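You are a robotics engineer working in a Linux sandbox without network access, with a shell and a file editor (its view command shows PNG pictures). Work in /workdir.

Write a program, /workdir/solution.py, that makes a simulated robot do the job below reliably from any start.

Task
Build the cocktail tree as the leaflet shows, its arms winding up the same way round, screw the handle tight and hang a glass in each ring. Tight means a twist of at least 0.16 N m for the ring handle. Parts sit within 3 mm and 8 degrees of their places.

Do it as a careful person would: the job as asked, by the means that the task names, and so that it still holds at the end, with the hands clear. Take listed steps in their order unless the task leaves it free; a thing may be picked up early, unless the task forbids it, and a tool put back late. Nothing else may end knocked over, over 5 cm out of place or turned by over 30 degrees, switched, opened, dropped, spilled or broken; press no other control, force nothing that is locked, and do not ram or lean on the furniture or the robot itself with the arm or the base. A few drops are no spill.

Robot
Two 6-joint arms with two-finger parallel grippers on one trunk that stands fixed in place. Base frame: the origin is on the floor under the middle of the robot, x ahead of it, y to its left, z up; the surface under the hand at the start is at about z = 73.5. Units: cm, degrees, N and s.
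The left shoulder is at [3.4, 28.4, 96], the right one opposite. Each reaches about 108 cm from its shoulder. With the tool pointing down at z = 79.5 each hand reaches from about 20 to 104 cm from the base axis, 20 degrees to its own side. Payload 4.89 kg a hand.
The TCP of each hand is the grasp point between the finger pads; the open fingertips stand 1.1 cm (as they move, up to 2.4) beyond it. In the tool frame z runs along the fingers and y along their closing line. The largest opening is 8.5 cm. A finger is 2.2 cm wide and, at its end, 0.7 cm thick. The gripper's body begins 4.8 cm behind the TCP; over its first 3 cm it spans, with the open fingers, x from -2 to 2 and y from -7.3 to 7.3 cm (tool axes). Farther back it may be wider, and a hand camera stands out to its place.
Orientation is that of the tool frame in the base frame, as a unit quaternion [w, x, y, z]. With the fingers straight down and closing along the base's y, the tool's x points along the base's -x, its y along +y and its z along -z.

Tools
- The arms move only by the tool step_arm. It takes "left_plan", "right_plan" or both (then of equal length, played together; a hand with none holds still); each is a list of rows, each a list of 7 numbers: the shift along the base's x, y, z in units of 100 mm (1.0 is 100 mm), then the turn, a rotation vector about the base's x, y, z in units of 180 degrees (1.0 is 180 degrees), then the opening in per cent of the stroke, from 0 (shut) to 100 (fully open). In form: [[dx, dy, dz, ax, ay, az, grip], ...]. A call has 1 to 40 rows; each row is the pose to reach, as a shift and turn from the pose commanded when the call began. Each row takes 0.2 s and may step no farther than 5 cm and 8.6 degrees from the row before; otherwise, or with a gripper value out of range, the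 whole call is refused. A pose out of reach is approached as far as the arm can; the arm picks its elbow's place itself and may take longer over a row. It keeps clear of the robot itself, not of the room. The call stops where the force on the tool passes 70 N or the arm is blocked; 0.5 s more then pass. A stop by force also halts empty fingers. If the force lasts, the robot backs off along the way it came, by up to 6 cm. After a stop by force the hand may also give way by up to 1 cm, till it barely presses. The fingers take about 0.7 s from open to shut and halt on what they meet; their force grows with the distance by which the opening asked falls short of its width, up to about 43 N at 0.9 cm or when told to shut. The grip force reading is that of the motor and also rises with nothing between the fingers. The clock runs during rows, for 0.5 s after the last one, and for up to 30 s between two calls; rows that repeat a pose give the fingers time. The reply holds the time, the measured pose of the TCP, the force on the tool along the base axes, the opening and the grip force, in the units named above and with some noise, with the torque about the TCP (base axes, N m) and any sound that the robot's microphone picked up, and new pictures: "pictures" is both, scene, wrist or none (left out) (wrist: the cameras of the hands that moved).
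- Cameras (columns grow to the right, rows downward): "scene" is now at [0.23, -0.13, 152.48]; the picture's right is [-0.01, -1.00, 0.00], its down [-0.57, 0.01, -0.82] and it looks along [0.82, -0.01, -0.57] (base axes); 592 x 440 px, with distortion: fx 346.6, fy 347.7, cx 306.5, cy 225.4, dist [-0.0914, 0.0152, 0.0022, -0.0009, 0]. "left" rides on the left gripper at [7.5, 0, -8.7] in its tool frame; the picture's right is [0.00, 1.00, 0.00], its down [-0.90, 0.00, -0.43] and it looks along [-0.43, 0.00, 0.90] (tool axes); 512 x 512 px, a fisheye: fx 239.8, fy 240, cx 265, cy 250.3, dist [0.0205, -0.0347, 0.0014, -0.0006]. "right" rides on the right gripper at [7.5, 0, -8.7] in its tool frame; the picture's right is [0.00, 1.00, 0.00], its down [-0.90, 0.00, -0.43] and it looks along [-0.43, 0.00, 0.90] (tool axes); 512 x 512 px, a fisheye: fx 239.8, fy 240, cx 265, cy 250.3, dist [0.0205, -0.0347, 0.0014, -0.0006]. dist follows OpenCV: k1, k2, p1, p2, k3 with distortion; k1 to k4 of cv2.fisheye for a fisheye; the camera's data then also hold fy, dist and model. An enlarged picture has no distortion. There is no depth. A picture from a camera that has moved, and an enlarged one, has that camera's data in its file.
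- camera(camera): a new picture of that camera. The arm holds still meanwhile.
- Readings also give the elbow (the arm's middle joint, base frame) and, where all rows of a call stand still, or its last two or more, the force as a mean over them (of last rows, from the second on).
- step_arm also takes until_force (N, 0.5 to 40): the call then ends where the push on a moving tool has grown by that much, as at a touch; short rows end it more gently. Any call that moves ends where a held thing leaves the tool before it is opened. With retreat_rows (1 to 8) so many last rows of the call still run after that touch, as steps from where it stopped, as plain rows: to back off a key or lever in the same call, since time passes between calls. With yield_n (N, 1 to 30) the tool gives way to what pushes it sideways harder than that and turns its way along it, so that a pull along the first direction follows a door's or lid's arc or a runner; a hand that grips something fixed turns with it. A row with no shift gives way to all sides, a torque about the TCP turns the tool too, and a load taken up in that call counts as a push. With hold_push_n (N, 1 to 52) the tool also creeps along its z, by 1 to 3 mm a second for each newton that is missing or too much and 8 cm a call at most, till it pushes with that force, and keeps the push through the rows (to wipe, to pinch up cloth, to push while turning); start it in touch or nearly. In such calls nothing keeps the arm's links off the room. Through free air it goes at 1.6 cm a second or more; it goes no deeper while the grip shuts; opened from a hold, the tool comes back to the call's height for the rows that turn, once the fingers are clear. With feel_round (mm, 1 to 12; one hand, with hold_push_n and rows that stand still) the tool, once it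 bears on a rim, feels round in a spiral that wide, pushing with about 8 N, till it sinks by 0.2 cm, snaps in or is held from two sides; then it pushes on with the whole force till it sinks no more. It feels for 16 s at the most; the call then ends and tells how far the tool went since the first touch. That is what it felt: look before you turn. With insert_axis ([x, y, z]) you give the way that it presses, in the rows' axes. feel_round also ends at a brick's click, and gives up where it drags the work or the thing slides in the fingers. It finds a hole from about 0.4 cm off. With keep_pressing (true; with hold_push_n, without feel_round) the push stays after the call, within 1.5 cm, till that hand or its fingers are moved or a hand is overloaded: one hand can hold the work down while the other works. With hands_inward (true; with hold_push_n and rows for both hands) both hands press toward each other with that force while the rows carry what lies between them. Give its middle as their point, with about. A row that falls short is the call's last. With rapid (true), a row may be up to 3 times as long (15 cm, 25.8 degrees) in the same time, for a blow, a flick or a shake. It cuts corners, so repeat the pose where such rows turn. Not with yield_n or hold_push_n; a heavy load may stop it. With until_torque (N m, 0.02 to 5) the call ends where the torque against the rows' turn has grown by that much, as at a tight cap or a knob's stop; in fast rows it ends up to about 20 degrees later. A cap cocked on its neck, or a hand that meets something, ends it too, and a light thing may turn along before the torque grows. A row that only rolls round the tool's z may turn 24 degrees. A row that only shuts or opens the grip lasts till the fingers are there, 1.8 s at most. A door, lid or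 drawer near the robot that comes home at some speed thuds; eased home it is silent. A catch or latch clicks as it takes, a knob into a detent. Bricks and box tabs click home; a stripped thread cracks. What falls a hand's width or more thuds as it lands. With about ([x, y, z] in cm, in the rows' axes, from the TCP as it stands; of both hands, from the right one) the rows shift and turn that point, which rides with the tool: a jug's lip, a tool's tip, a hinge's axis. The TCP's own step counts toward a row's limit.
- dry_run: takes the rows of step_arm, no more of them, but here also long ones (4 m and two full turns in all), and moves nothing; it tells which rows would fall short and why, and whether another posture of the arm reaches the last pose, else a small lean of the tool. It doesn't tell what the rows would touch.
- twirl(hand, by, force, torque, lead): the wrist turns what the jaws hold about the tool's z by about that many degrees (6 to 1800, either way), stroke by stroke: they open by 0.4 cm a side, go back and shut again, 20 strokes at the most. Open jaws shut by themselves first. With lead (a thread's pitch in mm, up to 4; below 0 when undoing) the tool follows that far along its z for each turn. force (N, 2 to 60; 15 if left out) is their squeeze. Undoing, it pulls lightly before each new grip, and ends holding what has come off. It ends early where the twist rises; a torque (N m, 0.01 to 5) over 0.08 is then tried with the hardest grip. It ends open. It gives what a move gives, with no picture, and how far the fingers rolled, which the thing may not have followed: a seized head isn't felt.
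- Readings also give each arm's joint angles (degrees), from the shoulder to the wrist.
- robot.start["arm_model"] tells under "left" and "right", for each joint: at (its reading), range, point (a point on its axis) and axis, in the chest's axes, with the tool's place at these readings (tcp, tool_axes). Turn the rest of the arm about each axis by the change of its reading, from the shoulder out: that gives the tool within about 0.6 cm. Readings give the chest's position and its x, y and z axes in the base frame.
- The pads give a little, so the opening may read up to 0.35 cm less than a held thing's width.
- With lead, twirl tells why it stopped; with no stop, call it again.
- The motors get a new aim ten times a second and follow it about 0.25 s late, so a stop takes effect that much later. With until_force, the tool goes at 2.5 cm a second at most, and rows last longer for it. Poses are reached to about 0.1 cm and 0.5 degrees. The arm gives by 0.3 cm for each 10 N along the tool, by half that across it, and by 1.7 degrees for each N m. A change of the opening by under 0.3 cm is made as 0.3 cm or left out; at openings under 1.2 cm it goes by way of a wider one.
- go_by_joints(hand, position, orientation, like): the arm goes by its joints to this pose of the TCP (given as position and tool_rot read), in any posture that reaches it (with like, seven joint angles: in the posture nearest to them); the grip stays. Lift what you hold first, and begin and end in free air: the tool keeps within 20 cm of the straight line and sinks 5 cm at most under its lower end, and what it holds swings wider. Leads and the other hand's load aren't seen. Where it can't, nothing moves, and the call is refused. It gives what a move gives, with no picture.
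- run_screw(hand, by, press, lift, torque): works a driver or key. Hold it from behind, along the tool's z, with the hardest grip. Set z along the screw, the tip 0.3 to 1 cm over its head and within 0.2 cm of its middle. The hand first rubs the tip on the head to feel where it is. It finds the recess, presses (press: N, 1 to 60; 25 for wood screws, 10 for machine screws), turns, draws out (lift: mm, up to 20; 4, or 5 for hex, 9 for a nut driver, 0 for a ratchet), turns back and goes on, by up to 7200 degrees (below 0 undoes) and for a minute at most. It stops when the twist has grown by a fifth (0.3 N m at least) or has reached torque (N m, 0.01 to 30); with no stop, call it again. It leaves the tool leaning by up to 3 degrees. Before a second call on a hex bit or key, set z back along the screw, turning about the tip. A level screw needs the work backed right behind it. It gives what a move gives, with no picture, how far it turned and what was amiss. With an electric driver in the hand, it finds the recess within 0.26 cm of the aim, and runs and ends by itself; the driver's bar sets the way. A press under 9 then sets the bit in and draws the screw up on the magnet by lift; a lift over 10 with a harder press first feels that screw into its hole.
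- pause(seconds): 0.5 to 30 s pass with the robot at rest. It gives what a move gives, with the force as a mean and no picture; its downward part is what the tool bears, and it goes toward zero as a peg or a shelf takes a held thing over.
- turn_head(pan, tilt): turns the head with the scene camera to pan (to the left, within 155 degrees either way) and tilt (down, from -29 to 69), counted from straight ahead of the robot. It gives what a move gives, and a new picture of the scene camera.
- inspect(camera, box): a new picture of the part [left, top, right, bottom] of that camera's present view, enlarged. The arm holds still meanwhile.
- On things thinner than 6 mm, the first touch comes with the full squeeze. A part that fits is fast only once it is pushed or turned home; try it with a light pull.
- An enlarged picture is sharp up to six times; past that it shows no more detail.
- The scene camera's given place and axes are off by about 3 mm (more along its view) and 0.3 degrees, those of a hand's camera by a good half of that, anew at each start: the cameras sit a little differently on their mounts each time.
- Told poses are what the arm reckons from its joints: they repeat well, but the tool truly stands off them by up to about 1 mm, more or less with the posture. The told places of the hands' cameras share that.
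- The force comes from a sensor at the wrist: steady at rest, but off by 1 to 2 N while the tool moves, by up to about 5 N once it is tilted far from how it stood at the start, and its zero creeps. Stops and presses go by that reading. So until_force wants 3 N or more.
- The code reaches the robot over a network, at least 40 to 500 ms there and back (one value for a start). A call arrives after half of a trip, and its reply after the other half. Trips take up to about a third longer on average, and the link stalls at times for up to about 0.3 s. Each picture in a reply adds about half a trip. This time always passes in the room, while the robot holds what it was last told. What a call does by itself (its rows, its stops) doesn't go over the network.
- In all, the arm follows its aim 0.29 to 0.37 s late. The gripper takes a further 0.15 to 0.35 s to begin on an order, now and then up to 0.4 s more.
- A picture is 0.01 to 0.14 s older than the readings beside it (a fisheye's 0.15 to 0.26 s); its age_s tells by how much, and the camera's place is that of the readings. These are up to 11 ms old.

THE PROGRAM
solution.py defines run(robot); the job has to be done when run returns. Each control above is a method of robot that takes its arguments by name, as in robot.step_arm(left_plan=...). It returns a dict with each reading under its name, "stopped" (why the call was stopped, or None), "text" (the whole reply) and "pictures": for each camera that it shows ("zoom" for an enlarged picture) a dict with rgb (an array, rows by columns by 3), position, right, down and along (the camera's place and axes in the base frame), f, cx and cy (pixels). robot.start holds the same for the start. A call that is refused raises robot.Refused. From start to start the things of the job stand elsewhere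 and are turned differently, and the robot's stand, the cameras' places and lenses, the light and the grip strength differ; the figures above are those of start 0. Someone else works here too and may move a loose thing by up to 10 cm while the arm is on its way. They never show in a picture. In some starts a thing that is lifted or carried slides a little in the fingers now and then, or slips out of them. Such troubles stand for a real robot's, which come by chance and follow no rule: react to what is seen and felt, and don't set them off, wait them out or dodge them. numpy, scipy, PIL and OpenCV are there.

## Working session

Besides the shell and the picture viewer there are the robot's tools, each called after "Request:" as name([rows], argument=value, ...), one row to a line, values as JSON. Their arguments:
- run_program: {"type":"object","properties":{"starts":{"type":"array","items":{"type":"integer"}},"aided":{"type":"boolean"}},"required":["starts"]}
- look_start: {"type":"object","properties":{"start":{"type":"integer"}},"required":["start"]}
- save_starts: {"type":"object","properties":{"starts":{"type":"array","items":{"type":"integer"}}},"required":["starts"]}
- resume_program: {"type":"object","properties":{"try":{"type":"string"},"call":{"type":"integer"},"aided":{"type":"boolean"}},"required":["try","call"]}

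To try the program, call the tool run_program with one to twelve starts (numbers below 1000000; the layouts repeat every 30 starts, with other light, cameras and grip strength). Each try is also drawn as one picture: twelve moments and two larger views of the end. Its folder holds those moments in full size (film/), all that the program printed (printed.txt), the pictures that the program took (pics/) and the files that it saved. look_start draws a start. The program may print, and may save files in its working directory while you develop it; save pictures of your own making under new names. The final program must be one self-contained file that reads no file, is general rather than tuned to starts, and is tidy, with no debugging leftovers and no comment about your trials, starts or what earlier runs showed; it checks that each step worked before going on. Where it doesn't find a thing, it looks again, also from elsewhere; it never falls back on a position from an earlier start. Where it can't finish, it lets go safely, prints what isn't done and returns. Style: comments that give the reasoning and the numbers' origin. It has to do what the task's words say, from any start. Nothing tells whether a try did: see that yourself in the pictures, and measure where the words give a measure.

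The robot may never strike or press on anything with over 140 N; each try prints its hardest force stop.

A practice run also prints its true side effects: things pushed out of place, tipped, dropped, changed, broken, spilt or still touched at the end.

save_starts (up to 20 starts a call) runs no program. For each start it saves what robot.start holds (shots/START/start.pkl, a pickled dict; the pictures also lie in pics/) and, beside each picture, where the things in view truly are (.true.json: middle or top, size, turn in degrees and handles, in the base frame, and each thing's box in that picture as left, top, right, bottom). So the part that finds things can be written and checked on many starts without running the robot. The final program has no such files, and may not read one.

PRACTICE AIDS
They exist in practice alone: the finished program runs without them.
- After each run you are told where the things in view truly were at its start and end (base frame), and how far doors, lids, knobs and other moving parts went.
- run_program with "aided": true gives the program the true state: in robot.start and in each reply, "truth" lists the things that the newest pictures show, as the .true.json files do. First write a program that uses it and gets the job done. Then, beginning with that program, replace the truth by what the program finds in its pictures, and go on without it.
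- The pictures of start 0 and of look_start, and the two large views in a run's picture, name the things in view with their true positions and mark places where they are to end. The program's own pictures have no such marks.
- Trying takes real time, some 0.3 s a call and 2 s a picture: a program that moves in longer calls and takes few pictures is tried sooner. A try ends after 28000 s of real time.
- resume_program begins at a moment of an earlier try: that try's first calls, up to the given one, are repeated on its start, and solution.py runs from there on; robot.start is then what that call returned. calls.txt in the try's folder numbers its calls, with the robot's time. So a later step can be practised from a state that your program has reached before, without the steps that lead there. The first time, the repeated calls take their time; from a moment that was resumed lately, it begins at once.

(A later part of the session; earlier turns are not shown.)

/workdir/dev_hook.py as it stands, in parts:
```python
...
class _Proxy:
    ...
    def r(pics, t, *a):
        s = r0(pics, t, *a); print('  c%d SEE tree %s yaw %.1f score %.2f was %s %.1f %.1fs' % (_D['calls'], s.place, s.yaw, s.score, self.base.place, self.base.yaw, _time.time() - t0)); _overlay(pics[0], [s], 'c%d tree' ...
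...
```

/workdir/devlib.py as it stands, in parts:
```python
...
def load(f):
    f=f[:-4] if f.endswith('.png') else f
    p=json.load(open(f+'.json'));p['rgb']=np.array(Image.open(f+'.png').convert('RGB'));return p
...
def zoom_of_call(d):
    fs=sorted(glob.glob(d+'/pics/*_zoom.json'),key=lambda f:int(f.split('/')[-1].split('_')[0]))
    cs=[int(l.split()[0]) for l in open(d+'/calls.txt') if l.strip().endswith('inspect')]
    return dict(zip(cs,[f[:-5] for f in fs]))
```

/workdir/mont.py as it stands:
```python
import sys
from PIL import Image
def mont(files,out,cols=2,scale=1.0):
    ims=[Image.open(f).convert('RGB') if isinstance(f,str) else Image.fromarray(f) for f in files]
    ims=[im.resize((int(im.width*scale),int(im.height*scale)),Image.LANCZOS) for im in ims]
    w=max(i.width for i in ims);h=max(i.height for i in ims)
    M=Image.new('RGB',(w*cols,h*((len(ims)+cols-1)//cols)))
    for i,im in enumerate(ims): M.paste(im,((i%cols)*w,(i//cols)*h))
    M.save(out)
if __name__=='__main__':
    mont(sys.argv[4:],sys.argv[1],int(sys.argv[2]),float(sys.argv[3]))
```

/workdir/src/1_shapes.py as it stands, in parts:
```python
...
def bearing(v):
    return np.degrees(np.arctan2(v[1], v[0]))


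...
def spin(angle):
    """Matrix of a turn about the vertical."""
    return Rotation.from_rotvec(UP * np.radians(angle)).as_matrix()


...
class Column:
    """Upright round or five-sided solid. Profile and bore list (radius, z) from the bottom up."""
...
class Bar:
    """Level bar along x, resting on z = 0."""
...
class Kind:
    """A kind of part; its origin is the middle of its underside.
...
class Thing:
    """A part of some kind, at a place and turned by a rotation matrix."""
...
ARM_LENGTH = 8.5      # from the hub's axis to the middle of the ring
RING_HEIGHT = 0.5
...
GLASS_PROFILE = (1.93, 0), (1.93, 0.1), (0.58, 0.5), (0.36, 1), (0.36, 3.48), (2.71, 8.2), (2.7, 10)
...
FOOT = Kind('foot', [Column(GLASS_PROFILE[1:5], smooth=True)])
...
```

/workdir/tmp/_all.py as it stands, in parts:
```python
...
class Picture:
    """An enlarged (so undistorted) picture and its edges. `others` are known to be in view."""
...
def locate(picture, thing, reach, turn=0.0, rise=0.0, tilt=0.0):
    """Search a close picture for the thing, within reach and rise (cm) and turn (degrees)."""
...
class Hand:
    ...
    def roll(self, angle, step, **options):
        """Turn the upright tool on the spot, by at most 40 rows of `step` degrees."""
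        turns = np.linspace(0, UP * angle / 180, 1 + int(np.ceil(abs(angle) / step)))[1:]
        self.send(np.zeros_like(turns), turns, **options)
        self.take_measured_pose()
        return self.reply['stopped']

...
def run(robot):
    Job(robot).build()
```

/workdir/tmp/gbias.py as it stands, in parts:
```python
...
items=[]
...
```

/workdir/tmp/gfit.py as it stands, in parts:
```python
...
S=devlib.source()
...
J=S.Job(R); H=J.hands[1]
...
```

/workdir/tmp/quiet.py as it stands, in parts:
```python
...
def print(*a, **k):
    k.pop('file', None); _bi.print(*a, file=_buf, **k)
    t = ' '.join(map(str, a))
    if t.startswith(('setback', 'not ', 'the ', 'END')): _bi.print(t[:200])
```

```bash
cd /workdir
cat > tmp/rfit.py <<'EOF'
import sys; sys.path.insert(0,'/workdir/tmp')
from gbias import *
C=S.Column
def ring(o,i,h,z0=0): return S.Kind('ring',[C([(o,z0),(o,h)],[(i,z0),(i,h)])])
V={k:ring(*k) for k in [(2.55,2.1,.5),(2.57,2.12,.5),(2.58,2.1,.5),(2.6,2.1,.5),(2.55,2.13,.5),(2.58,2.13,.5),(2.6,2.15,.5),(2.55,2.1,.6),(2.58,2.1,.6),(2.6,2.12,.55)]}
def many(it):
    f,fr,side,mount,exp,rp,lean,dz=it[:8]; Hh=J.hands[int(side)]; shot=devlib.load(fr)
    rot=np.array([shot[a] for a in('right','down','along')]).T@Hh.camera_axes; place=np.array(shot['position'])-rot@Hh.camera_place
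    Hh.reply={Hh.side+'_position':place,Hh.side+'_tool_rot':np.roll(Rotation.from_matrix(rot).as_quat(),1),Hh.side+'_width':5.3}
    pic=S.Picture(shot,rot@mount,[Hh]); yaw=S.bearing(rot[:,1])-90; out=[]
    for k,K in V.items():
        t=S.Thing(K,rp-[0,0,dz]); t=S.locate(pic,t,0.5,6,0.2)
        e=(t.place-rp)@S.spin(yaw); out.append([*e[:2],e[2]+dz,t.score])
    return out
if __name__=='__main__':
    with Pool(2) as P: r=np.array(P.map(many,items))
    np.set_printoptions(precision=3); mad=lambda a:1.48*np.median(abs(a-np.median(a,0)),0)
    L=np.array([it[6] for it in items])
    for i,k in enumerate(V): print(k,np.median(r[:,i],0),mad(r[:,i]),'fwd by lean',[np.median(r[L==l,i,0]).round(3) for l in (15,30,45)],'dz',[np.median(r[L==l,i,2]).round(3) for l in (15,30,45)])
EOF
time python3 tmp/rfit.py
```

```text
(2.55, 2.1, 0.5) [0.001 0.001 0.113 0.658] [0.005 0.005 0.044 0.055] fwd by lean [np.float64(-0.0), np.float64(0.003), np.float64(0.004)] dz [np.float64(0.13), np.float64(0.067), np.float64(0.103)]
(2.57, 2.12, 0.5) [0.065 0.001 0.012 0.695] [0.015 0.005 0.034 0.074] fwd by lean [np.float64(0.06), np.float64(0.078), np.float64(0.089)] dz [np.float64(0.012), np.float64(-0.034), np.float64(0.017)]
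(2.58, 2.1, 0.5) [ 0.11   0.001 -0.054  0.562] [0.012 0.006 0.041 0.049] fwd by lean [np.float64(0.11), np.float64(0.115), np.float64(0.092)] dz [np.float64(-0.061), np.float64(-0.082), np.float64(-0.021)]
(2.6, 2.1, 0.5) [ 0.166 -0.002 -0.142  0.503] [0.024 0.013 0.064 0.075] fwd by lean [np.float64(0.168), np.float64(0.181), np.float64(0.153)] dz [np.float64(-0.153), np.float64(-0.142), np.float64(-0.071)]
(2.55, 2.13, 0.5) [0.024 0.001 0.092 0.763] [0.02  0.006 0.043 0.04 ] fwd by lean [np.float64(0.014), np.float64(0.043), np.float64(0.037)] dz [np.float64(0.112), np.float64(0.03), np.float64(0.08)]
(2.58, 2.13, 0.5) [ 0.098  0.001 -0.044  0.711] [0.02  0.005 0.037 0.089] fwd by lean [np.float64(0.09), np.float64(0.115), np.float64(0.131)] dz [np.float64(-0.049), np.float64(-0.085), np.float64(-0.024)]
(2.6, 2.15, 0.5) [ 0.164  0.001 -0.157  0.741] [0.024 0.006 0.051 0.094] fwd by lean [np.float64(0.154), np.float64(0.19), np.float64(0.211)] dz [np.float64(-0.165), np.float64(-0.177), np.float64(-0.106)]
(2.55, 2.1, 0.6) [0.004 0.    0.054 0.695] [0.013 0.006 0.055 0.054] fwd by lean [np.float64(0.0), np.float64(0.023), np.float64(0.024)] dz [np.float64(0.087), np.float64(0.017), np.float64(0.021)]
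(2.58, 2.1, 0.6) [ 0.075  0.001 -0.024  0.547] [0.024 0.008 0.049 0.037] fwd by lean [np.float64(0.064), np.float64(0.093), np.float64(0.09)] dz [np.float64(0.004), np.float64(-0.046), np.float64(-0.033)]
(2.6, 2.12, 0.55) [ 0.149 -0.003 -0.141  0.565] [0.044 0.013 0.046 0.042] fwd by lean [np.float64(0.132), np.float64(0.198), np.float64(0.228)] dz [np.float64(-0.111), np.float64(-0.177), np.float64(-0.157)]
real	0m18.641s
user	0m32.833s
sys	0m0.692s
```

```bash
cd /workdir && sed -i 's/for k in \[(2.55,2.1,.5).*/for k in [(2.55,2.15,.5),(2.56,2.15,.5),(2.57,2.15,.5),(2.57,2.17,.5),(2.58,2.15,.5),(2.56,2.17,.5),(2.57,2.15,.55),(2.56,2.15,.6),(2.57,2.15,.45)]}/' tmp/rfit.py && python3 tmp/rfit.py | sed 's/np.float64//g'
```

```text
(2.55, 2.15, 0.5) [0.046 0.001 0.052 0.712] [0.027 0.006 0.04  0.037] fwd by lean [(0.036), (0.073), (0.067)] dz [(0.067), (0.015), (0.044)]
(2.56, 2.15, 0.5) [0.076 0.001 0.012 0.736] [0.027 0.006 0.04  0.027] fwd by lean [(0.064), (0.1), (0.107)] dz [(0.022), (-0.022), (0.011)]
(2.57, 2.15, 0.5) [ 0.102  0.002 -0.027  0.75 ] [0.025 0.006 0.036 0.038] fwd by lean [(0.089), (0.127), (0.135)] dz [(-0.026), (-0.062), (-0.02)]
(2.57, 2.17, 0.5) [ 0.116  0.001 -0.062  0.685] [0.036 0.007 0.035 0.049] fwd by lean [(0.103), (0.155), (0.163)] dz [(-0.062), (-0.094), (-0.051)]
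(2.58, 2.15, 0.5) [ 0.125  0.001 -0.066  0.767] [0.026 0.006 0.037 0.045] fwd by lean [(0.111), (0.145), (0.161)] dz [(-0.069), (-0.104), (-0.05)]
(2.56, 2.17, 0.5) [ 0.081  0.001 -0.016  0.612] [0.03  0.006 0.034 0.05 ] fwd by lean [(0.069), (0.123), (0.115)] dz [(-0.009), (-0.049), (-0.008)]
(2.57, 2.15, 0.55) [ 0.101  0.001 -0.078  0.895] [0.025 0.006 0.037 0.04 ] fwd by lean [(0.089), (0.127), (0.134)] dz [(-0.08), (-0.12), (-0.068)]
(2.56, 2.15, 0.6) [ 0.08   0.001 -0.087  0.926] [0.025 0.006 0.036 0.03 ] fwd by lean [(0.068), (0.104), (0.116)] dz [(-0.083), (-0.116), (-0.093)]
(2.57, 2.15, 0.45) [0.103 0.002 0.021 0.71 ] [0.028 0.007 0.035 0.028] fwd by lean [(0.089), (0.131), (0.139)] dz [(0.022), (-0.013), (0.028)]
```

```bash
cd /workdir && sed -i 's/for k in \[(2.55,2.15,.5).*/for k in [(2.55,2.15,.6),(2.55,2.14,.6),(2.56,2.14,.6),(2.56,2.16,.6),(2.55,2.15,.58),(2.56,2.15,.58),(2.55,2.15,.63),(2.54,2.14,.6),(2.57,2.16,.6)]}/' tmp/rfit.py && python3 tmp/rfit.py | sed 's/np.float64//g'; grep -n "RING_HEIGHT\|GLASS_DROP" src/*.py
```

```text
(2.55, 2.15, 0.6) [ 0.054  0.001 -0.049  0.915] [0.024 0.005 0.04  0.043] fwd by lean [(0.043), (0.077), (0.084)] dz [(-0.041), (-0.084), (-0.063)]
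(2.55, 2.14, 0.6) [ 0.043  0.001 -0.023  0.925] [0.022 0.005 0.041 0.03 ] fwd by lean [(0.032), (0.059), (0.067)] dz [(-0.011), (-0.054), (-0.042)]
(2.56, 2.14, 0.6) [ 0.065  0.001 -0.061  0.925] [0.023 0.005 0.035 0.033] fwd by lean [(0.054), (0.088), (0.095)] dz [(-0.05), (-0.091), (-0.069)]
(2.56, 2.16, 0.6) [ 0.09   0.001 -0.112  0.909] [0.028 0.005 0.038 0.052] fwd by lean [(0.077), (0.122), (0.13)] dz [(-0.11), (-0.145), (-0.112)]
(2.55, 2.15, 0.58) [ 0.051  0.001 -0.032  0.906] [0.023 0.005 0.036 0.055] fwd by lean [(0.039), (0.075), (0.071)] dz [(-0.026), (-0.071), (-0.039)]
(2.56, 2.15, 0.58) [ 0.078  0.001 -0.07   0.922] [0.024 0.006 0.034 0.033] fwd by lean [(0.067), (0.104), (0.106)] dz [(-0.067), (-0.106), (-0.07)]
(2.55, 2.15, 0.63) [ 0.058  0.001 -0.076  0.907] [0.023 0.005 0.04  0.046] fwd by lean [(0.046), (0.072), (0.103)] dz [(-0.062), (-0.093), (-0.098)]
(2.54, 2.14, 0.6) [0.018 0.001 0.009 0.921] [0.02  0.005 0.043 0.037] fwd by lean [(0.007), (0.032), (0.037)] dz [(0.029), (-0.021), (-0.014)]
(2.57, 2.16, 0.6) [ 0.118  0.001 -0.153  0.924] [0.027 0.006 0.038 0.031] fwd by lean [(0.105), (0.149), (0.163)] dz [(-0.154), (-0.179), (-0.144)]
src/1_shapes.py:328:RING_HEIGHT = 0.5
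src/1_shapes.py:329:GLASS_DROP = 7.05     # a glass's cone meets the ring's bore this far above its foot
src/1_shapes.py:333:ARM_RING = Column([(2.55, 0), (2.55, RING_HEIGHT)], [(2.1, 0), (2.1, RING_HEIGHT)], x=ARM_LENGTH)
src/1_shapes.py:337:HUB = Kind('hub', [ARM_HUB, Bar(1.6, 2.6, 0.36, RING_HEIGHT)], period=360)
src/1_shapes.py:347:ARM = Kind('ring arm', [ARM_HUB, Bar(1.6, 6.0, 0.36, RING_HEIGHT), ARM_RING],
src/4_job.py:651:        drop, lift = UP * (RING_HEIGHT - GLASS_DROP), GLASS_DROP + 1.5
```

```bash
cd /workdir && python3 - <<'EOF'
p='src/1_shapes.py'; s=open(p).read()
def rep(a,b):
    global s
    assert s.count(a)==1,a
    s=s.replace(a,b)
rep("RING_HEIGHT = 0.5\nGLASS_DROP = 7.05     #","SPOKE_HEIGHT, RING_HEIGHT = 0.5, 0.6\nGLASS_DROP = 7.0      #")
rep("Column([(2.55, 0), (2.55, RING_HEIGHT)], [(2.1, 0), (2.1, RING_HEIGHT)], x=ARM_LENGTH)","Column([(2.56, 0), (2.56, RING_HEIGHT)], [(2.15, 0), (2.15, RING_HEIGHT)], x=ARM_LENGTH)")
rep("Bar(1.6, 2.6, 0.36, RING_HEIGHT)","Bar(1.6, 2.6, 0.36, SPOKE_HEIGHT)")
rep("Bar(1.6, 6.0, 0.36, RING_HEIGHT)","Bar(1.6, 6.0, 0.36, SPOKE_HEIGHT)")
open(p,'w').write(s)
EOF
rm -rf tmp/src_041; cp -r src tmp/src_041; ./build.sh && cp solution.py tmp/final_041.py && awk 'length>116' solution.py | wc -l; python3 -m pyflakes solution.py 2>&1 | head; grep -n -i -E "trial|start [0-9]|earlier run|debug|_D\[|open\(" solution.py; wc -l solution.py; sed -n 320,362p solution.py
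```

```text
0
python3.13: No module named pyflakes
1717 solution.py


# The kit's measures, read from enlarged pictures of the hand cameras.
BASE_HEIGHT = 2.65
POST_TOP = 23.7       # above the mat; the threaded stud begins here
STUD_TOP = 25.9
POST_RADIUS = 0.855   # to its corners; the arms' holes are 0.03 wider, the spacers' 0.05
ARM_LENGTH = 8.5      # from the hub's axis to the middle of the ring
SPOKE_HEIGHT, RING_HEIGHT = 0.5, 0.6
GLASS_DROP = 7.0      # a glass's cone meets the ring's bore this far above its foot

STUD = Column([(0.385, POST_TOP), (0.385, STUD_TOP - 0.1), (0.29, STUD_TOP)])
ARM_HUB = Column([(1.6, 0), (1.6, 2)], [(0.885, 0), (0.885, 2)], five_sided_bore=True)
ARM_RING = Column([(2.56, 0), (2.56, RING_HEIGHT)], [(2.15, 0), (2.15, RING_HEIGHT)], x=ARM_LENGTH)

POST_END = Kind('post', [Column([(POST_RADIUS, POST_TOP - 0.5), (0.48, POST_TOP)], five_sided=True), STUD],
                period=72)
HUB = Kind('hub', [ARM_HUB, Bar(1.6, 2.6, 0.36, SPOKE_HEIGHT)], period=360)

BASE = Kind('base', [Column([(7, 0.45), (7, 2.25), (6.6, BASE_HEIGHT)]),
                     Column([(0.8, BASE_HEIGHT), (0.8, POST_TOP - 0.4)]), STUD],
            'white', width=1.55, bite=5.2, detail=POST_END)
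SLEEVE = Kind('long sleeve', [Column([(1.6, 0), (1.6, 7.5)], [(0.9, 7.38), (1.02, 7.5)])],
              'dark', width=3.2, bite=2.4, hold=Hold(6.2, 3.2, 0.7, 19))
SPACER = Kind('short spacer', [Column([(1.6, 0), (1.6, 1)], [(0.9, 0.12), (1.02, 1)])],
              'dark', width=3.2, bite=0.86)
# The fingertips stay 0.2 above the spoke, so the hub can be taken from any side.
ARM = Kind('ring arm', [ARM_HUB, Bar(1.6, 6.0, 0.36, SPOKE_HEIGHT), ARM_RING],
           'brass', period=360, width=3.2, bite=1.3, detail=HUB)
COLLAR = Kind('top collar', [Column([(1.8, 0), (1.8, 0.8)], [(0.44, 0.08), (0.47, 0.8)])],
              'white', width=3.6, bite=0.66)
# Taken by its round hub, which centres it; the ring stands edgewise between the fingers.
HANDLE = Kind('ring handle', [Column([(1.28, 0), (1.28, 1.48), (0.88, 2.17)]), Hoop(2.07, 0.39, 3.95)],
              'brass', period=180, width=2.6, bite=5.85, hold=Hold(3.95, 0.78, 1.0, 0))
GLASS_PROFILE = (1.93, 0), (1.93, 0.1), (0.58, 0.5), (0.36, 1), (0.36, 3.48), (2.71, 8.2), (2.7, 10)
GLASS = Kind('glass', [Column(GLASS_PROFILE, [(0, 3.8), (2.51, 10)], smooth=True)],
             width=5.4, bite=2.1, hold=Hold(9.1, 5.4, 1.0, 27))
FOOT = Kind('foot', [Column(GLASS_PROFILE[1:5], smooth=True)])
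RING = Kind('ring', [Column(ARM_RING.profile, ARM_RING.bore)])
PEG = Kind('peg', [Column([(0.35, 0), (0.35, 1)])])    # fixed in the mat; the handle comes standing on it

# Large and plain things are sought first, as what is found hides what lies behind it. A toppled
# handle rests on its hub and its ring, a glass on its foot's rim and its bowl.
```

Request:
run_program(starts=[73,74,75,76,77,78,79,80,81,82])

```text
start 73: the program ran to its end; ended at 1093 s after 411 calls; force stops 0; side effects: none; picture: runs/041_start73/film.png
truly, at the start (base frame, cm): long sleeve middle [90.3, -4.5, 78.1], turned -90.0 degrees; ring arm middle [90.8, 27.2, 75.4], turned 90.0 degrees; cordial glass middle [90.8, -18.0, 79.4], turned -90.0 degrees; short spacer middle [82.8, -4.0, 74.9], turned -90.0 degrees; ring arm middle [81.8, 27.2, 75.4], turned 90.0 degrees; cordial glass middle [90.8, -28.0, 79.4], turned -90.0 degrees; short spacer middle [75.8, -4.0, 74.9], turned -90.0 degrees; ring arm middle [72.8, 27.2, 75.4], turned 90.0 degrees; cordial glass middle [81.3, -18.5, 79.4], turned -90.0 degrees; short spacer middle [75.8, -10.5, 74.9], turned -90.0 degrees; ring arm middle [87.8, 42.2, 75.4], turned 90.0 degrees; cordial glass middle [81.3, -28.5, 79.4], turned -90.0 degrees; short spacer middle [82.8, -10.5, 74.9], turned -90.0 degrees; ring arm middle [78.8, 42.2, 75.4], turned 90.0 degrees; cordial glass middle [72.3, -23.0, 79.4], turned -90.0 degrees; top collar middle [90.3, -11.0, 74.8], turned -90.0 degrees
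truly, at the end (base frame, cm): long sleeve middle [83.7, 10.6, 80.8], turned -78.0 degrees; ring arm middle [87.5, 7.8, 91.5], turned -36.0 degrees; cordial glass middle [81.1, 2.4, 86.0], turned -79.0 degrees; short spacer middle [83.7, 10.6, 87.0], turned -83.0 degrees; ring arm middle [79.0, 10.6, 85.5], turned 179.0 degrees; cordial glass middle [75.3, 10.7, 83.0], turned -59.0 degrees; short spacer middle [83.7, 10.5, 93.0], turned -85.0 degrees; ring arm middle [82.4, 15.1, 97.5], turned 106.0 degrees; cordial glass middle [90.6, 15.5, 92.0], turned -48.0 degrees; short spacer middle [83.7, 10.5, 90.0], turned -67.0 degrees; ring arm middle [82.3, 6.0, 88.5], turned -108.0 degrees; cordial glass middle [90.6, 5.6, 89.0], turned 35.0 degrees; short spacer middle [83.7, 10.6, 96.0], turned -80.0 degrees; ring arm middle [87.5, 13.3, 94.5], turned 36.0 degrees; cordial glass middle [81.4, 18.7, 95.0], turned -60.0 degrees; top collar middle [83.7, 10.5, 98.9], turned 14.0 degrees
the tree is built, its handle is tight and all five glasses hang

start 74: the program ran to its end; ended at 934 s after 406 calls; force stops 0; side effects: none; picture: runs/041_start74/film.png
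truly, at the start (base frame, cm): long sleeve middle [90.3, -4.5, 78.1], turned -90.0 degrees; ring arm middle [90.8, 27.2, 75.4], turned 90.0 degrees; cordial glass middle [90.8, -18.0, 79.4], turned -90.0 degrees; short spacer middle [82.8, -4.0, 74.9], turned -90.0 degrees; ring arm middle [81.8, 27.2, 75.4], turned 90.0 degrees; cordial glass middle [90.8, -28.0, 79.4], turned -90.0 degrees; short spacer middle [75.8, -4.0, 74.9], turned -90.0 degrees; ring arm middle [72.8, 27.2, 75.4], turned 90.0 degrees; cordial glass middle [81.3, -18.5, 79.4], turned -90.0 degrees; short spacer middle [75.8, -10.5, 74.9], turned -90.0 degrees; ring arm middle [87.8, 42.2, 75.4], turned 90.0 degrees; cordial glass middle [81.3, -28.5, 79.4], turned -90.0 degrees; short spacer middle [82.8, -10.5, 74.9], turned -90.0 degrees; ring arm middle [78.8, 42.2, 75.4], turned 90.0 degrees; cordial glass middle [72.3, -23.0, 79.4], turned -90.0 degrees; top collar middle [90.3, -11.0, 74.8], turned -90.0 degrees
truly, at the end (base frame, cm): long sleeve middle [83.5, 10.7, 80.8], turned -83.0 degrees; ring arm middle [87.3, 7.8, 91.5], turned -37.0 degrees; cordial glass middle [80.7, 2.7, 86.0], turned -72.0 degrees; short spacer middle [83.4, 10.7, 87.0], turned -80.0 degrees; ring arm middle [78.8, 10.8, 85.5], turned 179.0 degrees; cordial glass middle [75.0, 10.9, 83.0], turned -26.0 degrees; short spacer middle [83.5, 10.6, 96.0], turned -86.0 degrees; ring arm middle [82.2, 15.2, 97.5], turned 105.0 degrees; cordial glass middle [90.5, 15.5, 92.0], turned -111.0 degrees; short spacer middle [83.5, 10.6, 93.0], turned -60.0 degrees; ring arm middle [81.9, 6.2, 88.5], turned -109.0 degrees; cordial glass middle [90.2, 5.6, 89.0], turned 36.0 degrees; short spacer middle [83.5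, 10.7, 90.0], turned -80.0 degrees; ring arm middle [87.3, 13.4, 94.5], turned 35.0 degrees; cordial glass middle [81.2, 18.9, 95.0], turned -60.0 degrees; top collar middle [83.4, 10.6, 98.9], turned 34.0 degrees
the tree is built, its handle is tight and all five glasses hang

start 75: the program ran to its end; ended at 999 s after 406 calls; force stops 0; side effects: none; picture: runs/041_start75/film.png
truly, at the start (base frame, cm): long sleeve middle [90.3, -4.5, 78.1], turned -90.0 degrees; ring arm middle [90.8, 27.2, 75.4], turned 90.0 degrees; cordial glass middle [90.8, -18.0, 79.4], turned -90.0 degrees; short spacer middle [82.8, -4.0, 74.9], turned -90.0 degrees; ring arm middle [81.8, 27.2, 75.4], turned 90.0 degrees; cordial glass middle [90.8, -28.0, 79.4], turned -90.0 degrees; short spacer middle [75.8, -4.0, 74.9], turned -90.0 degrees; ring arm middle [72.8, 27.2, 75.4], turned 90.0 degrees; cordial glass middle [81.3, -18.5, 79.4], turned -90.0 degrees; short spacer middle [75.8, -10.5, 74.9], turned -90.0 degrees; ring arm middle [87.8, 42.2, 75.4], turned 90.0 degrees; cordial glass middle [81.3, -28.5, 79.4], turned -90.0 degrees; short spacer middle [82.8, -10.5, 74.9], turned -90.0 degrees; ring arm middle [78.8, 42.2, 75.4], turned 90.0 degrees; cordial glass middle [72.3, -23.0, 79.4], turned -90.0 degrees; top collar middle [90.3, -11.0, 74.8], turned -90.0 degrees
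truly, at the end (base frame, cm): long sleeve middle [83.8, 10.8, 80.8], turned -83.0 degrees; ring arm middle [87.6, 8.0, 91.5], turned -37.0 degrees; cordial glass middle [81.0, 2.8, 86.0], turned -72.0 degrees; short spacer middle [83.8, 10.9, 87.0], turned -84.0 degrees; ring arm middle [79.1, 11.1, 85.5], turned 177.0 degrees; cordial glass middle [75.3, 11.2, 83.0], turned -30.0 degrees; short spacer middle [83.8, 10.9, 93.0], turned -85.0 degrees; ring arm middle [82.6, 15.4, 97.5], turned 105.0 degrees; cordial glass middle [90.8, 15.6, 92.0], turned -102.0 degrees; short spacer middle [83.8, 10.8, 90.0], turned -67.0 degrees; ring arm middle [82.2, 6.4, 88.5], turned -110.0 degrees; cordial glass middle [90.7, 5.7, 89.0], turned 35.0 degrees; short spacer middle [83.8, 10.8, 96.0], turned -77.0 degrees; ring arm middle [87.7, 13.5, 94.5], turned 34.0 degrees; cordial glass middle [81.6, 19.0, 95.0], turned -60.0 degrees; top collar middle [83.8, 10.8, 98.9], turned 24.0 degrees
the tree is built, its handle is tight and all five glasses hang

start 76: the program ran to its end; ended at 925 s after 405 calls; force stops 0; side effects: none; picture: runs/041_start76/film.png
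truly, at the start (base frame, cm): long sleeve middle [90.3, -4.5, 78.1], turned -90.0 degrees; ring arm middle [90.8, 27.2, 75.4], turned 90.0 degrees; cordial glass middle [90.8, -18.0, 79.4], turned -90.0 degrees; short spacer middle [82.8, -4.0, 74.9], turned -90.0 degrees; ring arm middle [81.8, 27.2, 75.4], turned 90.0 degrees; cordial glass middle [90.8, -28.0, 79.4], turned -90.0 degrees; short spacer middle [75.8, -4.0, 74.9], turned -90.0 degrees; ring arm middle [72.8, 27.2, 75.4], turned 90.0 degrees; cordial glass middle [81.3, -18.5, 79.4], turned -90.0 degrees; short spacer middle [75.8, -10.5, 74.9], turned -90.0 degrees; ring arm middle [87.8, 42.2, 75.4], turned 90.0 degrees; cordial glass middle [81.3, -28.5, 79.4], turned -90.0 degrees; short spacer middle [82.8, -10.5, 74.9], turned -90.0 degrees; ring arm middle [78.8, 42.2, 75.4], turned 90.0 degrees; cordial glass middle [72.3, -23.0, 79.4], turned -90.0 degrees; top collar middle [90.3, -11.0, 74.8], turned -90.0 degrees
truly, at the end (base frame, cm): long sleeve middle [83.7, 10.9, 80.8], turned -82.0 degrees; ring arm middle [87.3, 7.8, 91.5], turned -41.0 degrees; cordial glass middle [80.3, 3.1, 86.0], turned -72.0 degrees; short spacer middle [83.7, 10.9, 87.0], turned -87.0 degrees; ring arm middle [79.0, 11.4, 85.5], turned 175.0 degrees; cordial glass middle [75.2, 11.7, 83.0], turned -53.0 degrees; short spacer middle [83.7, 10.9, 96.0], turned -89.0 degrees; ring arm middle [82.7, 15.6, 97.5], turned 102.0 degrees; cordial glass middle [90.9, 15.2, 92.0], turned -97.0 degrees; short spacer middle [83.7, 10.9, 93.0], turned -64.0 degrees; ring arm middle [81.8, 6.6, 88.5], turned -113.0 degrees; cordial glass middle [90.1, 5.4, 89.0], turned 30.0 degrees; short spacer middle [83.7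, 10.9, 90.0], turned -84.0 degrees; ring arm middle [87.8, 13.3, 94.5], turned 30.0 degrees; cordial glass middle [81.9, 19.2, 95.0], turned -61.0 degrees; top collar middle [83.6, 10.9, 98.9], turned 11.0 degrees
the tree is built, its handle is tight and all five glasses hang

start 77: the program ran to its end; ended at 882 s after 380 calls; force stops 0; side effects: none; picture: runs/041_start77/film.png
truly, at the start (base frame, cm): long sleeve middle [90.3, -4.5, 78.1], turned -90.0 degrees; ring arm middle [90.8, 27.2, 75.4], turned 90.0 degrees; cordial glass middle [90.8, -18.0, 79.4], turned -90.0 degrees; short spacer middle [82.8, -4.0, 74.9], turned -90.0 degrees; ring arm middle [81.8, 27.2, 75.4], turned 90.0 degrees; cordial glass middle [90.8, -28.0, 79.4], turned -90.0 degrees; short spacer middle [75.8, -4.0, 74.9], turned -90.0 degrees; ring arm middle [72.8, 27.2, 75.4], turned 90.0 degrees; cordial glass middle [81.3, -18.5, 79.4], turned -90.0 degrees; short spacer middle [75.8, -10.5, 74.9], turned -90.0 degrees; ring arm middle [87.8, 42.2, 75.4], turned 90.0 degrees; cordial glass middle [81.3, -28.5, 79.4], turned -90.0 degrees; short spacer middle [82.8, -10.5, 74.9], turned -90.0 degrees; ring arm middle [78.8, 42.2, 75.4], turned 90.0 degrees; cordial glass middle [72.3, -23.0, 79.4], turned -90.0 degrees; top collar middle [90.3, -11.0, 74.8], turned -90.0 degrees
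truly, at the end (base frame, cm): long sleeve middle [83.3, 10.8, 80.8], turned -74.0 degrees; ring arm middle [87.3, 8.3, 91.5], turned -31.0 degrees; cordial glass middle [90.8, -18.0, 79.4], turned -90.0 degrees; short spacer middle [83.3, 10.8, 87.0], turned -77.0 degrees; ring arm middle [78.6, 10.4, 85.5], turned -175.0 degrees; cordial glass middle [90.8, -28.0, 79.4], turned -90.0 degrees; short spacer middle [83.3, 10.8, 90.0], turned -73.0 degrees; ring arm middle [81.4, 15.1, 97.4], turned 113.0 degrees; cordial glass middle [81.3, -18.5, 79.4], turned -90.0 degrees; short spacer middle [83.3, 10.7, 93.0], turned -83.0 degrees; ring arm middle [82.2, 6.1, 88.5], turned -103.0 degrees; cordial glass middle [81.3, -28.5, 79.4], turned -90.0 degrees; short spacer middle [83.3, 10.8, 96.1], turned -73.0 degrees; ring arm middle [86.9, 13.8, 94.5], turned 41.0 degrees; cordial glass middle [72.3, -23.0, 79.4], turned -90.0 degrees; top collar middle [83.2, 10.8, 99.0], turned 28.0 degrees
setback: the fingers missed the handle
setback: the fingers missed the handle
setback: the fingers missed the handle
setback: the fingers missed the handle
setback: the fingers missed the handle
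setback: the fingers missed the handle
setback: the fingers missed the handle
setback: the fingers missed the handle
not done: tighten the handle; hang a glass; hang a glass; hang a glass; hang a glass; hang a glass

start 78: the program ran to its end; ended at 1060 s after 405 calls; force stops 0; side effects: none; picture: runs/041_start78/film.png
truly, at the start (base frame, cm): long sleeve middle [90.3, -4.5, 78.1], turned -90.0 degrees; ring arm middle [90.8, 27.2, 75.4], turned 90.0 degrees; cordial glass middle [90.8, -18.0, 79.4], turned -90.0 degrees; short spacer middle [82.8, -4.0, 74.9], turned -90.0 degrees; ring arm middle [81.8, 27.2, 75.4], turned 90.0 degrees; cordial glass middle [90.8, -28.0, 79.4], turned -90.0 degrees; short spacer middle [75.8, -4.0, 74.9], turned -90.0 degrees; ring arm middle [72.8, 27.2, 75.4], turned 90.0 degrees; cordial glass middle [81.3, -18.5, 79.4], turned -90.0 degrees; short spacer middle [75.8, -10.5, 74.9], turned -90.0 degrees; ring arm middle [87.8, 42.2, 75.4], turned 90.0 degrees; cordial glass middle [81.3, -28.5, 79.4], turned -90.0 degrees; short spacer middle [82.8, -10.5, 74.9], turned -90.0 degrees; ring arm middle [78.8, 42.2, 75.4], turned 90.0 degrees; cordial glass middle [72.3, -23.0, 79.4], turned -90.0 degrees; top collar middle [90.3, -11.0, 74.8], turned -90.0 degrees
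truly, at the end (base frame, cm): long sleeve middle [83.3, 10.3, 80.8], turned -84.0 degrees; ring arm middle [86.9, 7.2, 91.5], turned -41.0 degrees; cordial glass middle [79.9, 2.6, 86.0], turned -73.0 degrees; short spacer middle [83.3, 10.4, 87.0], turned -89.0 degrees; ring arm middle [78.6, 10.8, 85.5], turned 175.0 degrees; cordial glass middle [74.8, 11.2, 83.0], turned -48.0 degrees; short spacer middle [83.3, 10.4, 93.0], turned -89.0 degrees; ring arm middle [82.4, 15.0, 97.5], turned 101.0 degrees; cordial glass middle [90.6, 14.7, 92.0], turned -109.0 degrees; short spacer middle [83.3, 10.3, 90.0], turned -71.0 degrees; ring arm middle [81.4, 6.0, 88.5], turned -113.0 degrees; cordial glass middle [89.8, 4.7, 89.0], turned 35.0 degrees; short spacer middle [83.3, 10.4, 96.0], turned -40.0 degrees; ring arm middle [87.4, 12.8, 94.5], turned 31.0 degrees; cordial glass middle [81.6, 18.7, 95.0], turned -61.0 degrees; top collar middle [83.3, 10.3, 98.9], turned 23.0 degrees
the tree is built, its handle is tight and all five glasses hang

start 79: the program ran to its end; ended at 1002 s after 446 calls; force stops 0; side effects: none; picture: runs/041_start79/film.png
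truly, at the start (base frame, cm): long sleeve middle [90.3, -4.5, 78.1], turned -90.0 degrees; ring arm middle [90.8, 27.2, 75.4], turned 90.0 degrees; cordial glass middle [90.8, -18.0, 79.4], turned -90.0 degrees; short spacer middle [82.8, -4.0, 74.9], turned -90.0 degrees; ring arm middle [81.8, 27.2, 75.4], turned 90.0 degrees; cordial glass middle [90.8, -28.0, 79.4], turned -90.0 degrees; short spacer middle [75.8, -4.0, 74.9], turned -90.0 degrees; ring arm middle [72.8, 27.2, 75.4], turned 90.0 degrees; cordial glass middle [81.3, -18.5, 79.4], turned -90.0 degrees; short spacer middle [75.8, -10.5, 74.9], turned -90.0 degrees; ring arm middle [87.8, 42.2, 75.4], turned 90.0 degrees; cordial glass middle [81.3, -28.5, 79.4], turned -90.0 degrees; short spacer middle [82.8, -10.5, 74.9], turned -90.0 degrees; ring arm middle [78.8, 42.2, 75.4], turned 90.0 degrees; cordial glass middle [72.3, -23.0, 79.4], turned -90.0 degrees; top collar middle [90.3, -11.0, 74.8], turned -90.0 degrees
truly, at the end (base frame, cm): long sleeve middle [83.3, 10.6, 80.8], turned -79.0 degrees; ring arm middle [87.1, 7.8, 91.5], turned -36.0 degrees; cordial glass middle [80.6, 2.6, 86.0], turned -73.0 degrees; short spacer middle [83.3, 10.6, 87.0], turned -84.0 degrees; ring arm middle [78.6, 10.7, 85.5], turned 179.0 degrees; cordial glass middle [74.8, 10.8, 83.0], turned -42.0 degrees; short spacer middle [83.3, 10.7, 93.0], turned -85.0 degrees; ring arm middle [82.0, 15.1, 97.5], turned 105.0 degrees; cordial glass middle [90.1, 5.6, 89.0], turned -72.0 degrees; short spacer middle [83.3, 10.7, 90.0], turned -59.0 degrees; ring arm middle [81.8, 6.1, 88.5], turned -108.0 degrees; cordial glass middle [81.0, 18.9, 95.0], turned -72.0 degrees; short spacer middle [83.3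, 10.6, 96.0], turned -80.0 degrees; ring arm middle [87.2, 13.2, 94.5], turned 33.0 degrees; cordial glass middle [90.4, 15.2, 92.0], turned -61.0 degrees; top collar middle [83.2, 10.6, 98.9], turned 27.0 degrees
setback: the glass is not as it was
the tree is built, its handle is tight and all five glasses hang

start 80: the program ran to its end; ended at 1005 s after 422 calls; force stops 0; side effects: none; picture: runs/041_start80/film.png
truly, at the start (base frame, cm): long sleeve middle [90.3, -4.5, 78.1], turned -90.0 degrees; ring arm middle [90.8, 27.2, 75.4], turned 90.0 degrees; cordial glass middle [90.8, -18.0, 79.4], turned -90.0 degrees; short spacer middle [82.8, -4.0, 74.9], turned -90.0 degrees; ring arm middle [81.8, 27.2, 75.4], turned 90.0 degrees; cordial glass middle [90.8, -28.0, 79.4], turned -90.0 degrees; short spacer middle [75.8, -4.0, 74.9], turned -90.0 degrees; ring arm middle [72.8, 27.2, 75.4], turned 90.0 degrees; cordial glass middle [81.3, -18.5, 79.4], turned -90.0 degrees; short spacer middle [75.8, -10.5, 74.9], turned -90.0 degrees; ring arm middle [87.8, 42.2, 75.4], turned 90.0 degrees; cordial glass middle [81.3, -28.5, 79.4], turned -90.0 degrees; short spacer middle [82.8, -10.5, 74.9], turned -90.0 degrees; ring arm middle [78.8, 42.2, 75.4], turned 90.0 degrees; cordial glass middle [72.3, -23.0, 79.4], turned -90.0 degrees; top collar middle [90.3, -11.0, 74.8], turned -90.0 degrees
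truly, at the end (base frame, cm): long sleeve middle [83.9, 10.3, 80.8], turned -91.0 degrees; ring arm middle [87.2, 7.0, 91.5], turned -45.0 degrees; cordial glass middle [80.1, 2.8, 86.0], turned -73.0 degrees; short spacer middle [83.8, 10.4, 87.0], turned -91.0 degrees; ring arm middle [79.1, 11.0, 85.5], turned 172.0 degrees; cordial glass middle [75.4, 11.5, 83.0], turned -57.0 degrees; short spacer middle [83.8, 10.4, 93.0], turned -92.0 degrees; ring arm middle [83.1, 15.0, 97.5], turned 98.0 degrees; cordial glass middle [82.6, 18.7, 95.0], turned -66.0 degrees; short spacer middle [83.9, 10.3, 90.0], turned -74.0 degrees; ring arm middle [81.7, 6.1, 88.5], turned -116.0 degrees; cordial glass middle [89.8, 4.4, 89.0], turned 12.0 degrees; short spacer middle [83.8, 10.4, 96.0], turned -87.0 degrees; ring arm middle [88.0, 12.5, 94.5], turned 27.0 degrees; cordial glass middle [91.4, 14.2, 92.0], turned -66.0 degrees; top collar middle [83.8, 10.3, 98.9], turned -58.0 degrees
setback: the left hand was stopped: stopped in row 5 (left hand): the held thing left the tool; the commanded pose is now the measured one
the ring arm has slipped out of the fingers
the tree is built, its handle is tight and all five glasses hang

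start 81: the program ran to its end; ended at 1033 s after 405 calls; force stops 0; side effects: none; picture: runs/041_start81/film.png
truly, at the start (base frame, cm): long sleeve middle [90.3, -4.5, 78.1], turned -90.0 degrees; ring arm middle [90.8, 27.2, 75.4], turned 90.0 degrees; cordial glass middle [90.8, -18.0, 79.4], turned -90.0 degrees; short spacer middle [82.8, -4.0, 74.9], turned -90.0 degrees; ring arm middle [81.8, 27.2, 75.4], turned 90.0 degrees; cordial glass middle [90.8, -28.0, 79.4], turned -90.0 degrees; short spacer middle [75.8, -4.0, 74.9], turned -90.0 degrees; ring arm middle [72.8, 27.2, 75.4], turned 90.0 degrees; cordial glass middle [81.3, -18.5, 79.4], turned -90.0 degrees; short spacer middle [75.8, -10.5, 74.9], turned -90.0 degrees; ring arm middle [87.8, 42.2, 75.4], turned 90.0 degrees; cordial glass middle [81.3, -28.5, 79.4], turned -90.0 degrees; short spacer middle [82.8, -10.5, 74.9], turned -90.0 degrees; ring arm middle [78.8, 42.2, 75.4], turned 90.0 degrees; cordial glass middle [72.3, -23.0, 79.4], turned -90.0 degrees; top collar middle [90.3, -11.0, 74.8], turned -90.0 degrees
truly, at the end (base frame, cm): long sleeve middle [83.4, 10.7, 80.8], turned -79.0 degrees; ring arm middle [87.2, 7.8, 91.5], turned -38.0 degrees; cordial glass middle [80.8, 2.7, 86.0], turned -72.0 degrees; short spacer middle [83.4, 10.7, 87.0], turned -84.0 degrees; ring arm middle [78.7, 10.8, 85.5], turned 179.0 degrees; cordial glass middle [75.0, 10.8, 83.0], turned -54.0 degrees; short spacer middle [83.5, 10.7, 93.0], turned -87.0 degrees; ring arm middle [82.2, 15.3, 97.5], turned 105.0 degrees; cordial glass middle [90.5, 15.5, 92.0], turned -96.0 degrees; short spacer middle [83.5, 10.7, 90.0], turned -68.0 degrees; ring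 arm middle [82.0, 6.2, 88.5], turned -108.0 degrees; cordial glass middle [90.1, 5.6, 89.0], turned 41.0 degrees; short spacer middle [83.4, 10.8, 96.0], turned -80.0 degrees; ring arm middle [87.4, 13.4, 94.5], turned 34.0 degrees; cordial glass middle [81.3, 18.9, 95.0], turned -60.0 degrees; top collar middle [83.4, 10.7, 98.9], turned 20.0 degrees
the tree is built, its handle is tight and all five glasses hang

start 82: the program ran to its end; ended at 1015 s after 427 calls; force stops 0; side effects: none; picture: runs/041_start82/film.png
truly, at the start (base frame, cm): long sleeve middle [90.3, -4.5, 78.1], turned -90.0 degrees; ring arm middle [90.8, 27.2, 75.4], turned 90.0 degrees; cordial glass middle [90.8, -18.0, 79.4], turned -90.0 degrees; short spacer middle [82.8, -4.0, 74.9], turned -90.0 degrees; ring arm middle [81.8, 27.2, 75.4], turned 90.0 degrees; cordial glass middle [90.8, -28.0, 79.4], turned -90.0 degrees; short spacer middle [75.8, -4.0, 74.9], turned -90.0 degrees; ring arm middle [72.8, 27.2, 75.4], turned 90.0 degrees; cordial glass middle [81.3, -18.5, 79.4], turned -90.0 degrees; short spacer middle [75.8, -10.5, 74.9], turned -90.0 degrees; ring arm middle [87.8, 42.2, 75.4], turned 90.0 degrees; cordial glass middle [81.3, -28.5, 79.4], turned -90.0 degrees; short spacer middle [82.8, -10.5, 74.9], turned -90.0 degrees; ring arm middle [78.8, 42.2, 75.4], turned 90.0 degrees; cordial glass middle [72.3, -23.0, 79.4], turned -90.0 degrees; top collar middle [90.3, -11.0, 74.8], turned -90.0 degrees
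truly, at the end (base frame, cm): long sleeve middle [83.4, 10.8, 80.8], turned -80.0 degrees; ring arm middle [87.1, 7.9, 91.5], turned -38.0 degrees; cordial glass middle [80.4, 2.9, 86.0], turned -74.0 degrees; short spacer middle [83.4, 10.8, 87.0], turned -83.0 degrees; ring arm middle [78.7, 11.0, 85.5], turned 178.0 degrees; cordial glass middle [74.9, 11.2, 83.0], turned -48.0 degrees; short spacer middle [83.5, 10.8, 96.0], turned -87.0 degrees; ring arm middle [82.3, 15.4, 97.5], turned 104.0 degrees; cordial glass middle [90.6, 15.5, 92.0], turned -102.0 degrees; short spacer middle [83.4, 10.8, 93.0], turned -61.0 degrees; ring arm middle [81.7, 6.4, 88.5], turned -111.0 degrees; cordial glass middle [90.1, 5.6, 89.0], turned 35.0 degrees; short spacer middle [83.4, 10.9, 90.0], turned -83.0 degrees; ring arm middle [87.4, 13.4, 94.5], turned 33.0 degrees; cordial glass middle [81.5, 19.1, 95.0], turned -61.0 degrees; top collar middle [83.5, 10.8, 98.9], turned 20.0 degrees
setback: the left hand was stopped: stopped in row 5 (left hand): the held thing left the tool; the commanded pose is now the measured one
the ring arm has slipped out of the fingers
the tree is built, its handle is tight and all five glasses hang
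```

```bash
cd /workdir; ls runs/041_start77 runs/041_start77/film; sed -n 240,320p runs/041_start77/calls.txt | cut -c1-260
```

```text
runs/041_start77:
calls.txt
film
film.png
pics
printed.txt
solution.py

runs/041_start77/film:
00_0s.png
01_30s.png
02_73s.png
03_101s.png
04_134s.png
05_216s.png
06_270s.png
07_386s.png
08_478s.png
09_600s.png
10_826s.png
11_882s.png
240 531.1 s inspect
241 531.3 s inspect
242 535.5 s step_arm
243 535.7 s inspect
244 540.4 s step_arm
245 542.1 s step_arm
246 545.0 s step_arm
247 550.2 s step_arm
248 550.4 s inspect
249 550.9 s inspect
250 552.6 s step_arm
251 553.8 s step_arm
252 555.0 s step_arm
253 555.9 s step_arm
254 558.4 s step_arm
255 558.6 s inspect
256 559.1 s inspect
257 560.8 s step_arm
258 562.1 s step_arm
259 563.0 s step_arm
260 569.3 s step_arm
261 575.9 s step_arm
262 576.8 s step_arm
263 577.8 s step_arm
264 579.5 s step_arm
265 580.6 s step_arm
266 587.0 s step_arm
267 588.9 s step_arm
268 589.8 s step_arm
269 595.2 s step_arm
270 596.5 s step_arm
271 598.3 s step_arm
272 600.1 s step_arm
273 601.0 s step_arm
274 605.6 s step_arm
275 612.8 s step_arm
276 612.9 s inspect
277 618.4 s inspect
278 618.6 s inspect
279 618.8 s inspect
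280 620.1 s step_arm
281 626.4 s step_arm
282 628.3 s step_arm
283 629.3 s step_arm
284 634.0 s step_arm
285 635.0 s step_arm
286 636.7 s step_arm
287 638.5 s step_arm
288 639.4 s step_arm
289 644.0 s step_arm
290 651.4 s step_arm
291 651.5 s inspect
292 657.0 s inspect
293 657.2 s inspect
294 657.4 s inspect
295 658.7 s step_arm
296 665.1 s step_arm
297 666.9 s step_arm
298 667.9 s step_arm
299 672.6 s step_arm
300 673.6 s step_arm
301 675.3 s step_arm
302 677.1 s step_arm
303 678.0 s step_arm
304 682.6 s step_arm
305 689.9 s step_arm
306 690.1 s inspect
307 695.2 s inspect
308 695.4 s inspect
309 695.6 s inspect
310 697.0 s step_arm
311 703.3 s step_arm
312 705.2 s step_arm
313 706.1 s step_arm
314 710.9 s step_arm
315 711.8 s step_arm
316 713.6 s step_arm
317 715.5 s step_arm
318 716.4 s step_arm
319 721.0 s step_arm
320 728.1 s step_arm
```

View /workdir/runs/041_start77/film.png

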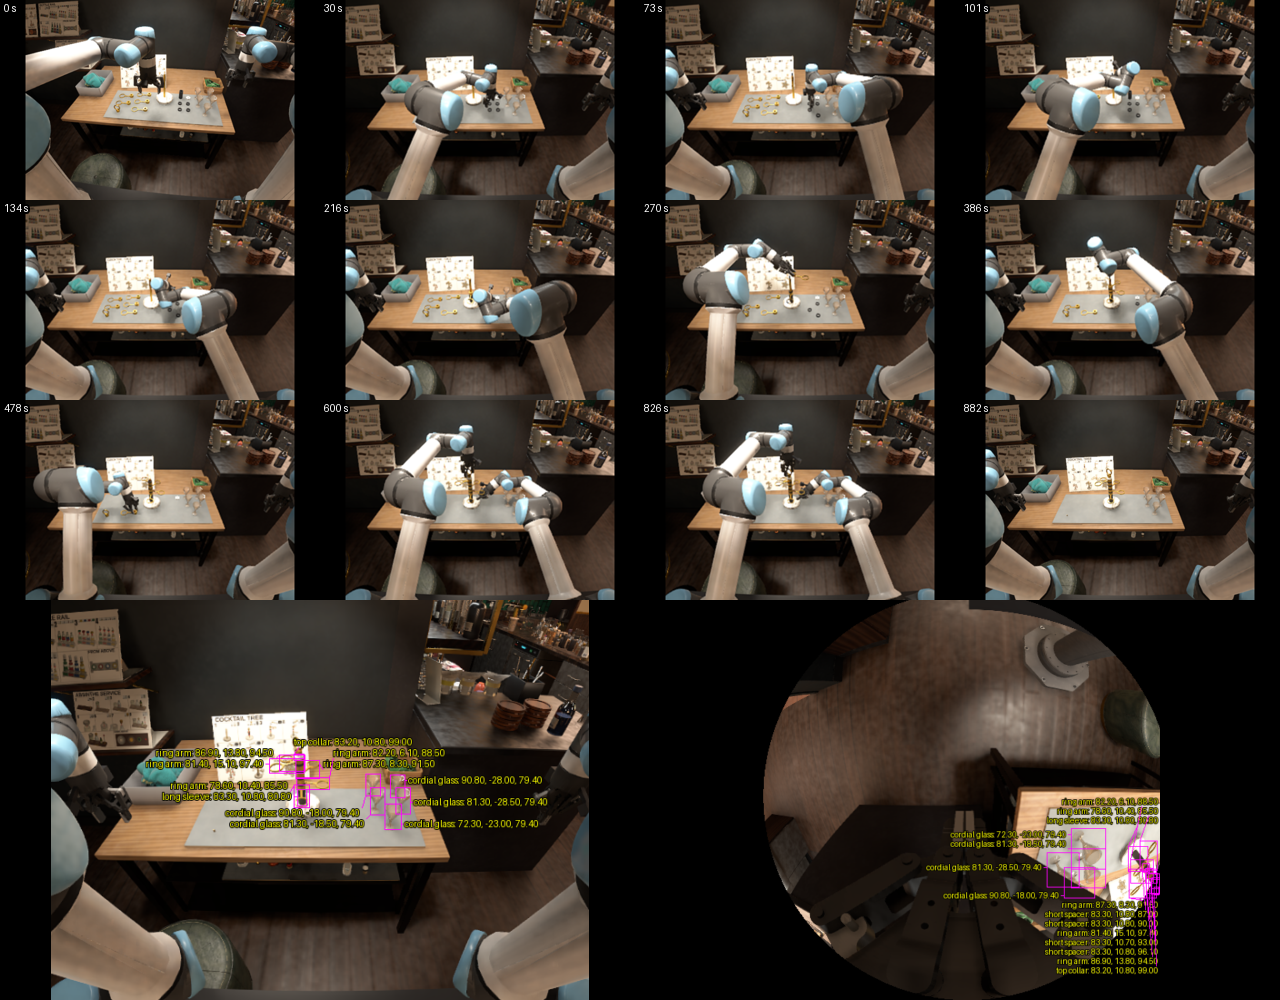

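```bash
cd /workdir && python3 - <<'EOF'
import devlib,subprocess
Z=devlib.zoom_of_call('runs/041_start77')
f=[Z[c] for c in (243,248,249,255,256,276,291,306)]
print(f)
subprocess.run(['python3','mont.py','tmp/m77.png','4','0.75',*f])
EOF
```

```text
['runs/041_start77/pics/282_zoom', 'runs/041_start77/pics/287_zoom', 'runs/041_start77/pics/288_zoom', 'runs/041_start77/pics/294_zoom', 'runs/041_start77/pics/295_zoom', 'runs/041_start77/pics/317_zoom', 'runs/041_start77/pics/333_zoom', 'runs/041_start77/pics/349_zoom']Traceback (most recent call last):
  File "/workdir/mont.py", line 11, in <module>
    mont(sys.argv[4:],sys.argv[1],int(sys.argv[2]),float(sys.argv[3]))
    ~~~~^^^^^^^^^^^^^^^^^^^^^^^^^^^^^^^^^^^^^^^^^^^^^^^^^^^^^^^^^^^^^^
  File "/workdir/mont.py", line 4, in mont
    ims=[Image.open(f).convert('RGB') if isinstance(f,str) else Image.fromarray(f) for f in files]
         ~~~~~~~~~~^^^
    fp = builtins.open(filename, "rb")
FileNotFoundError: [Errno 2] No such file or directory: 'runs/041_start77/pics/282_zoom'
```

View /workdir/tmp/m77.png

```text
The path /workdir/tmp/m77.png does not exist. Please provide a valid path.
```

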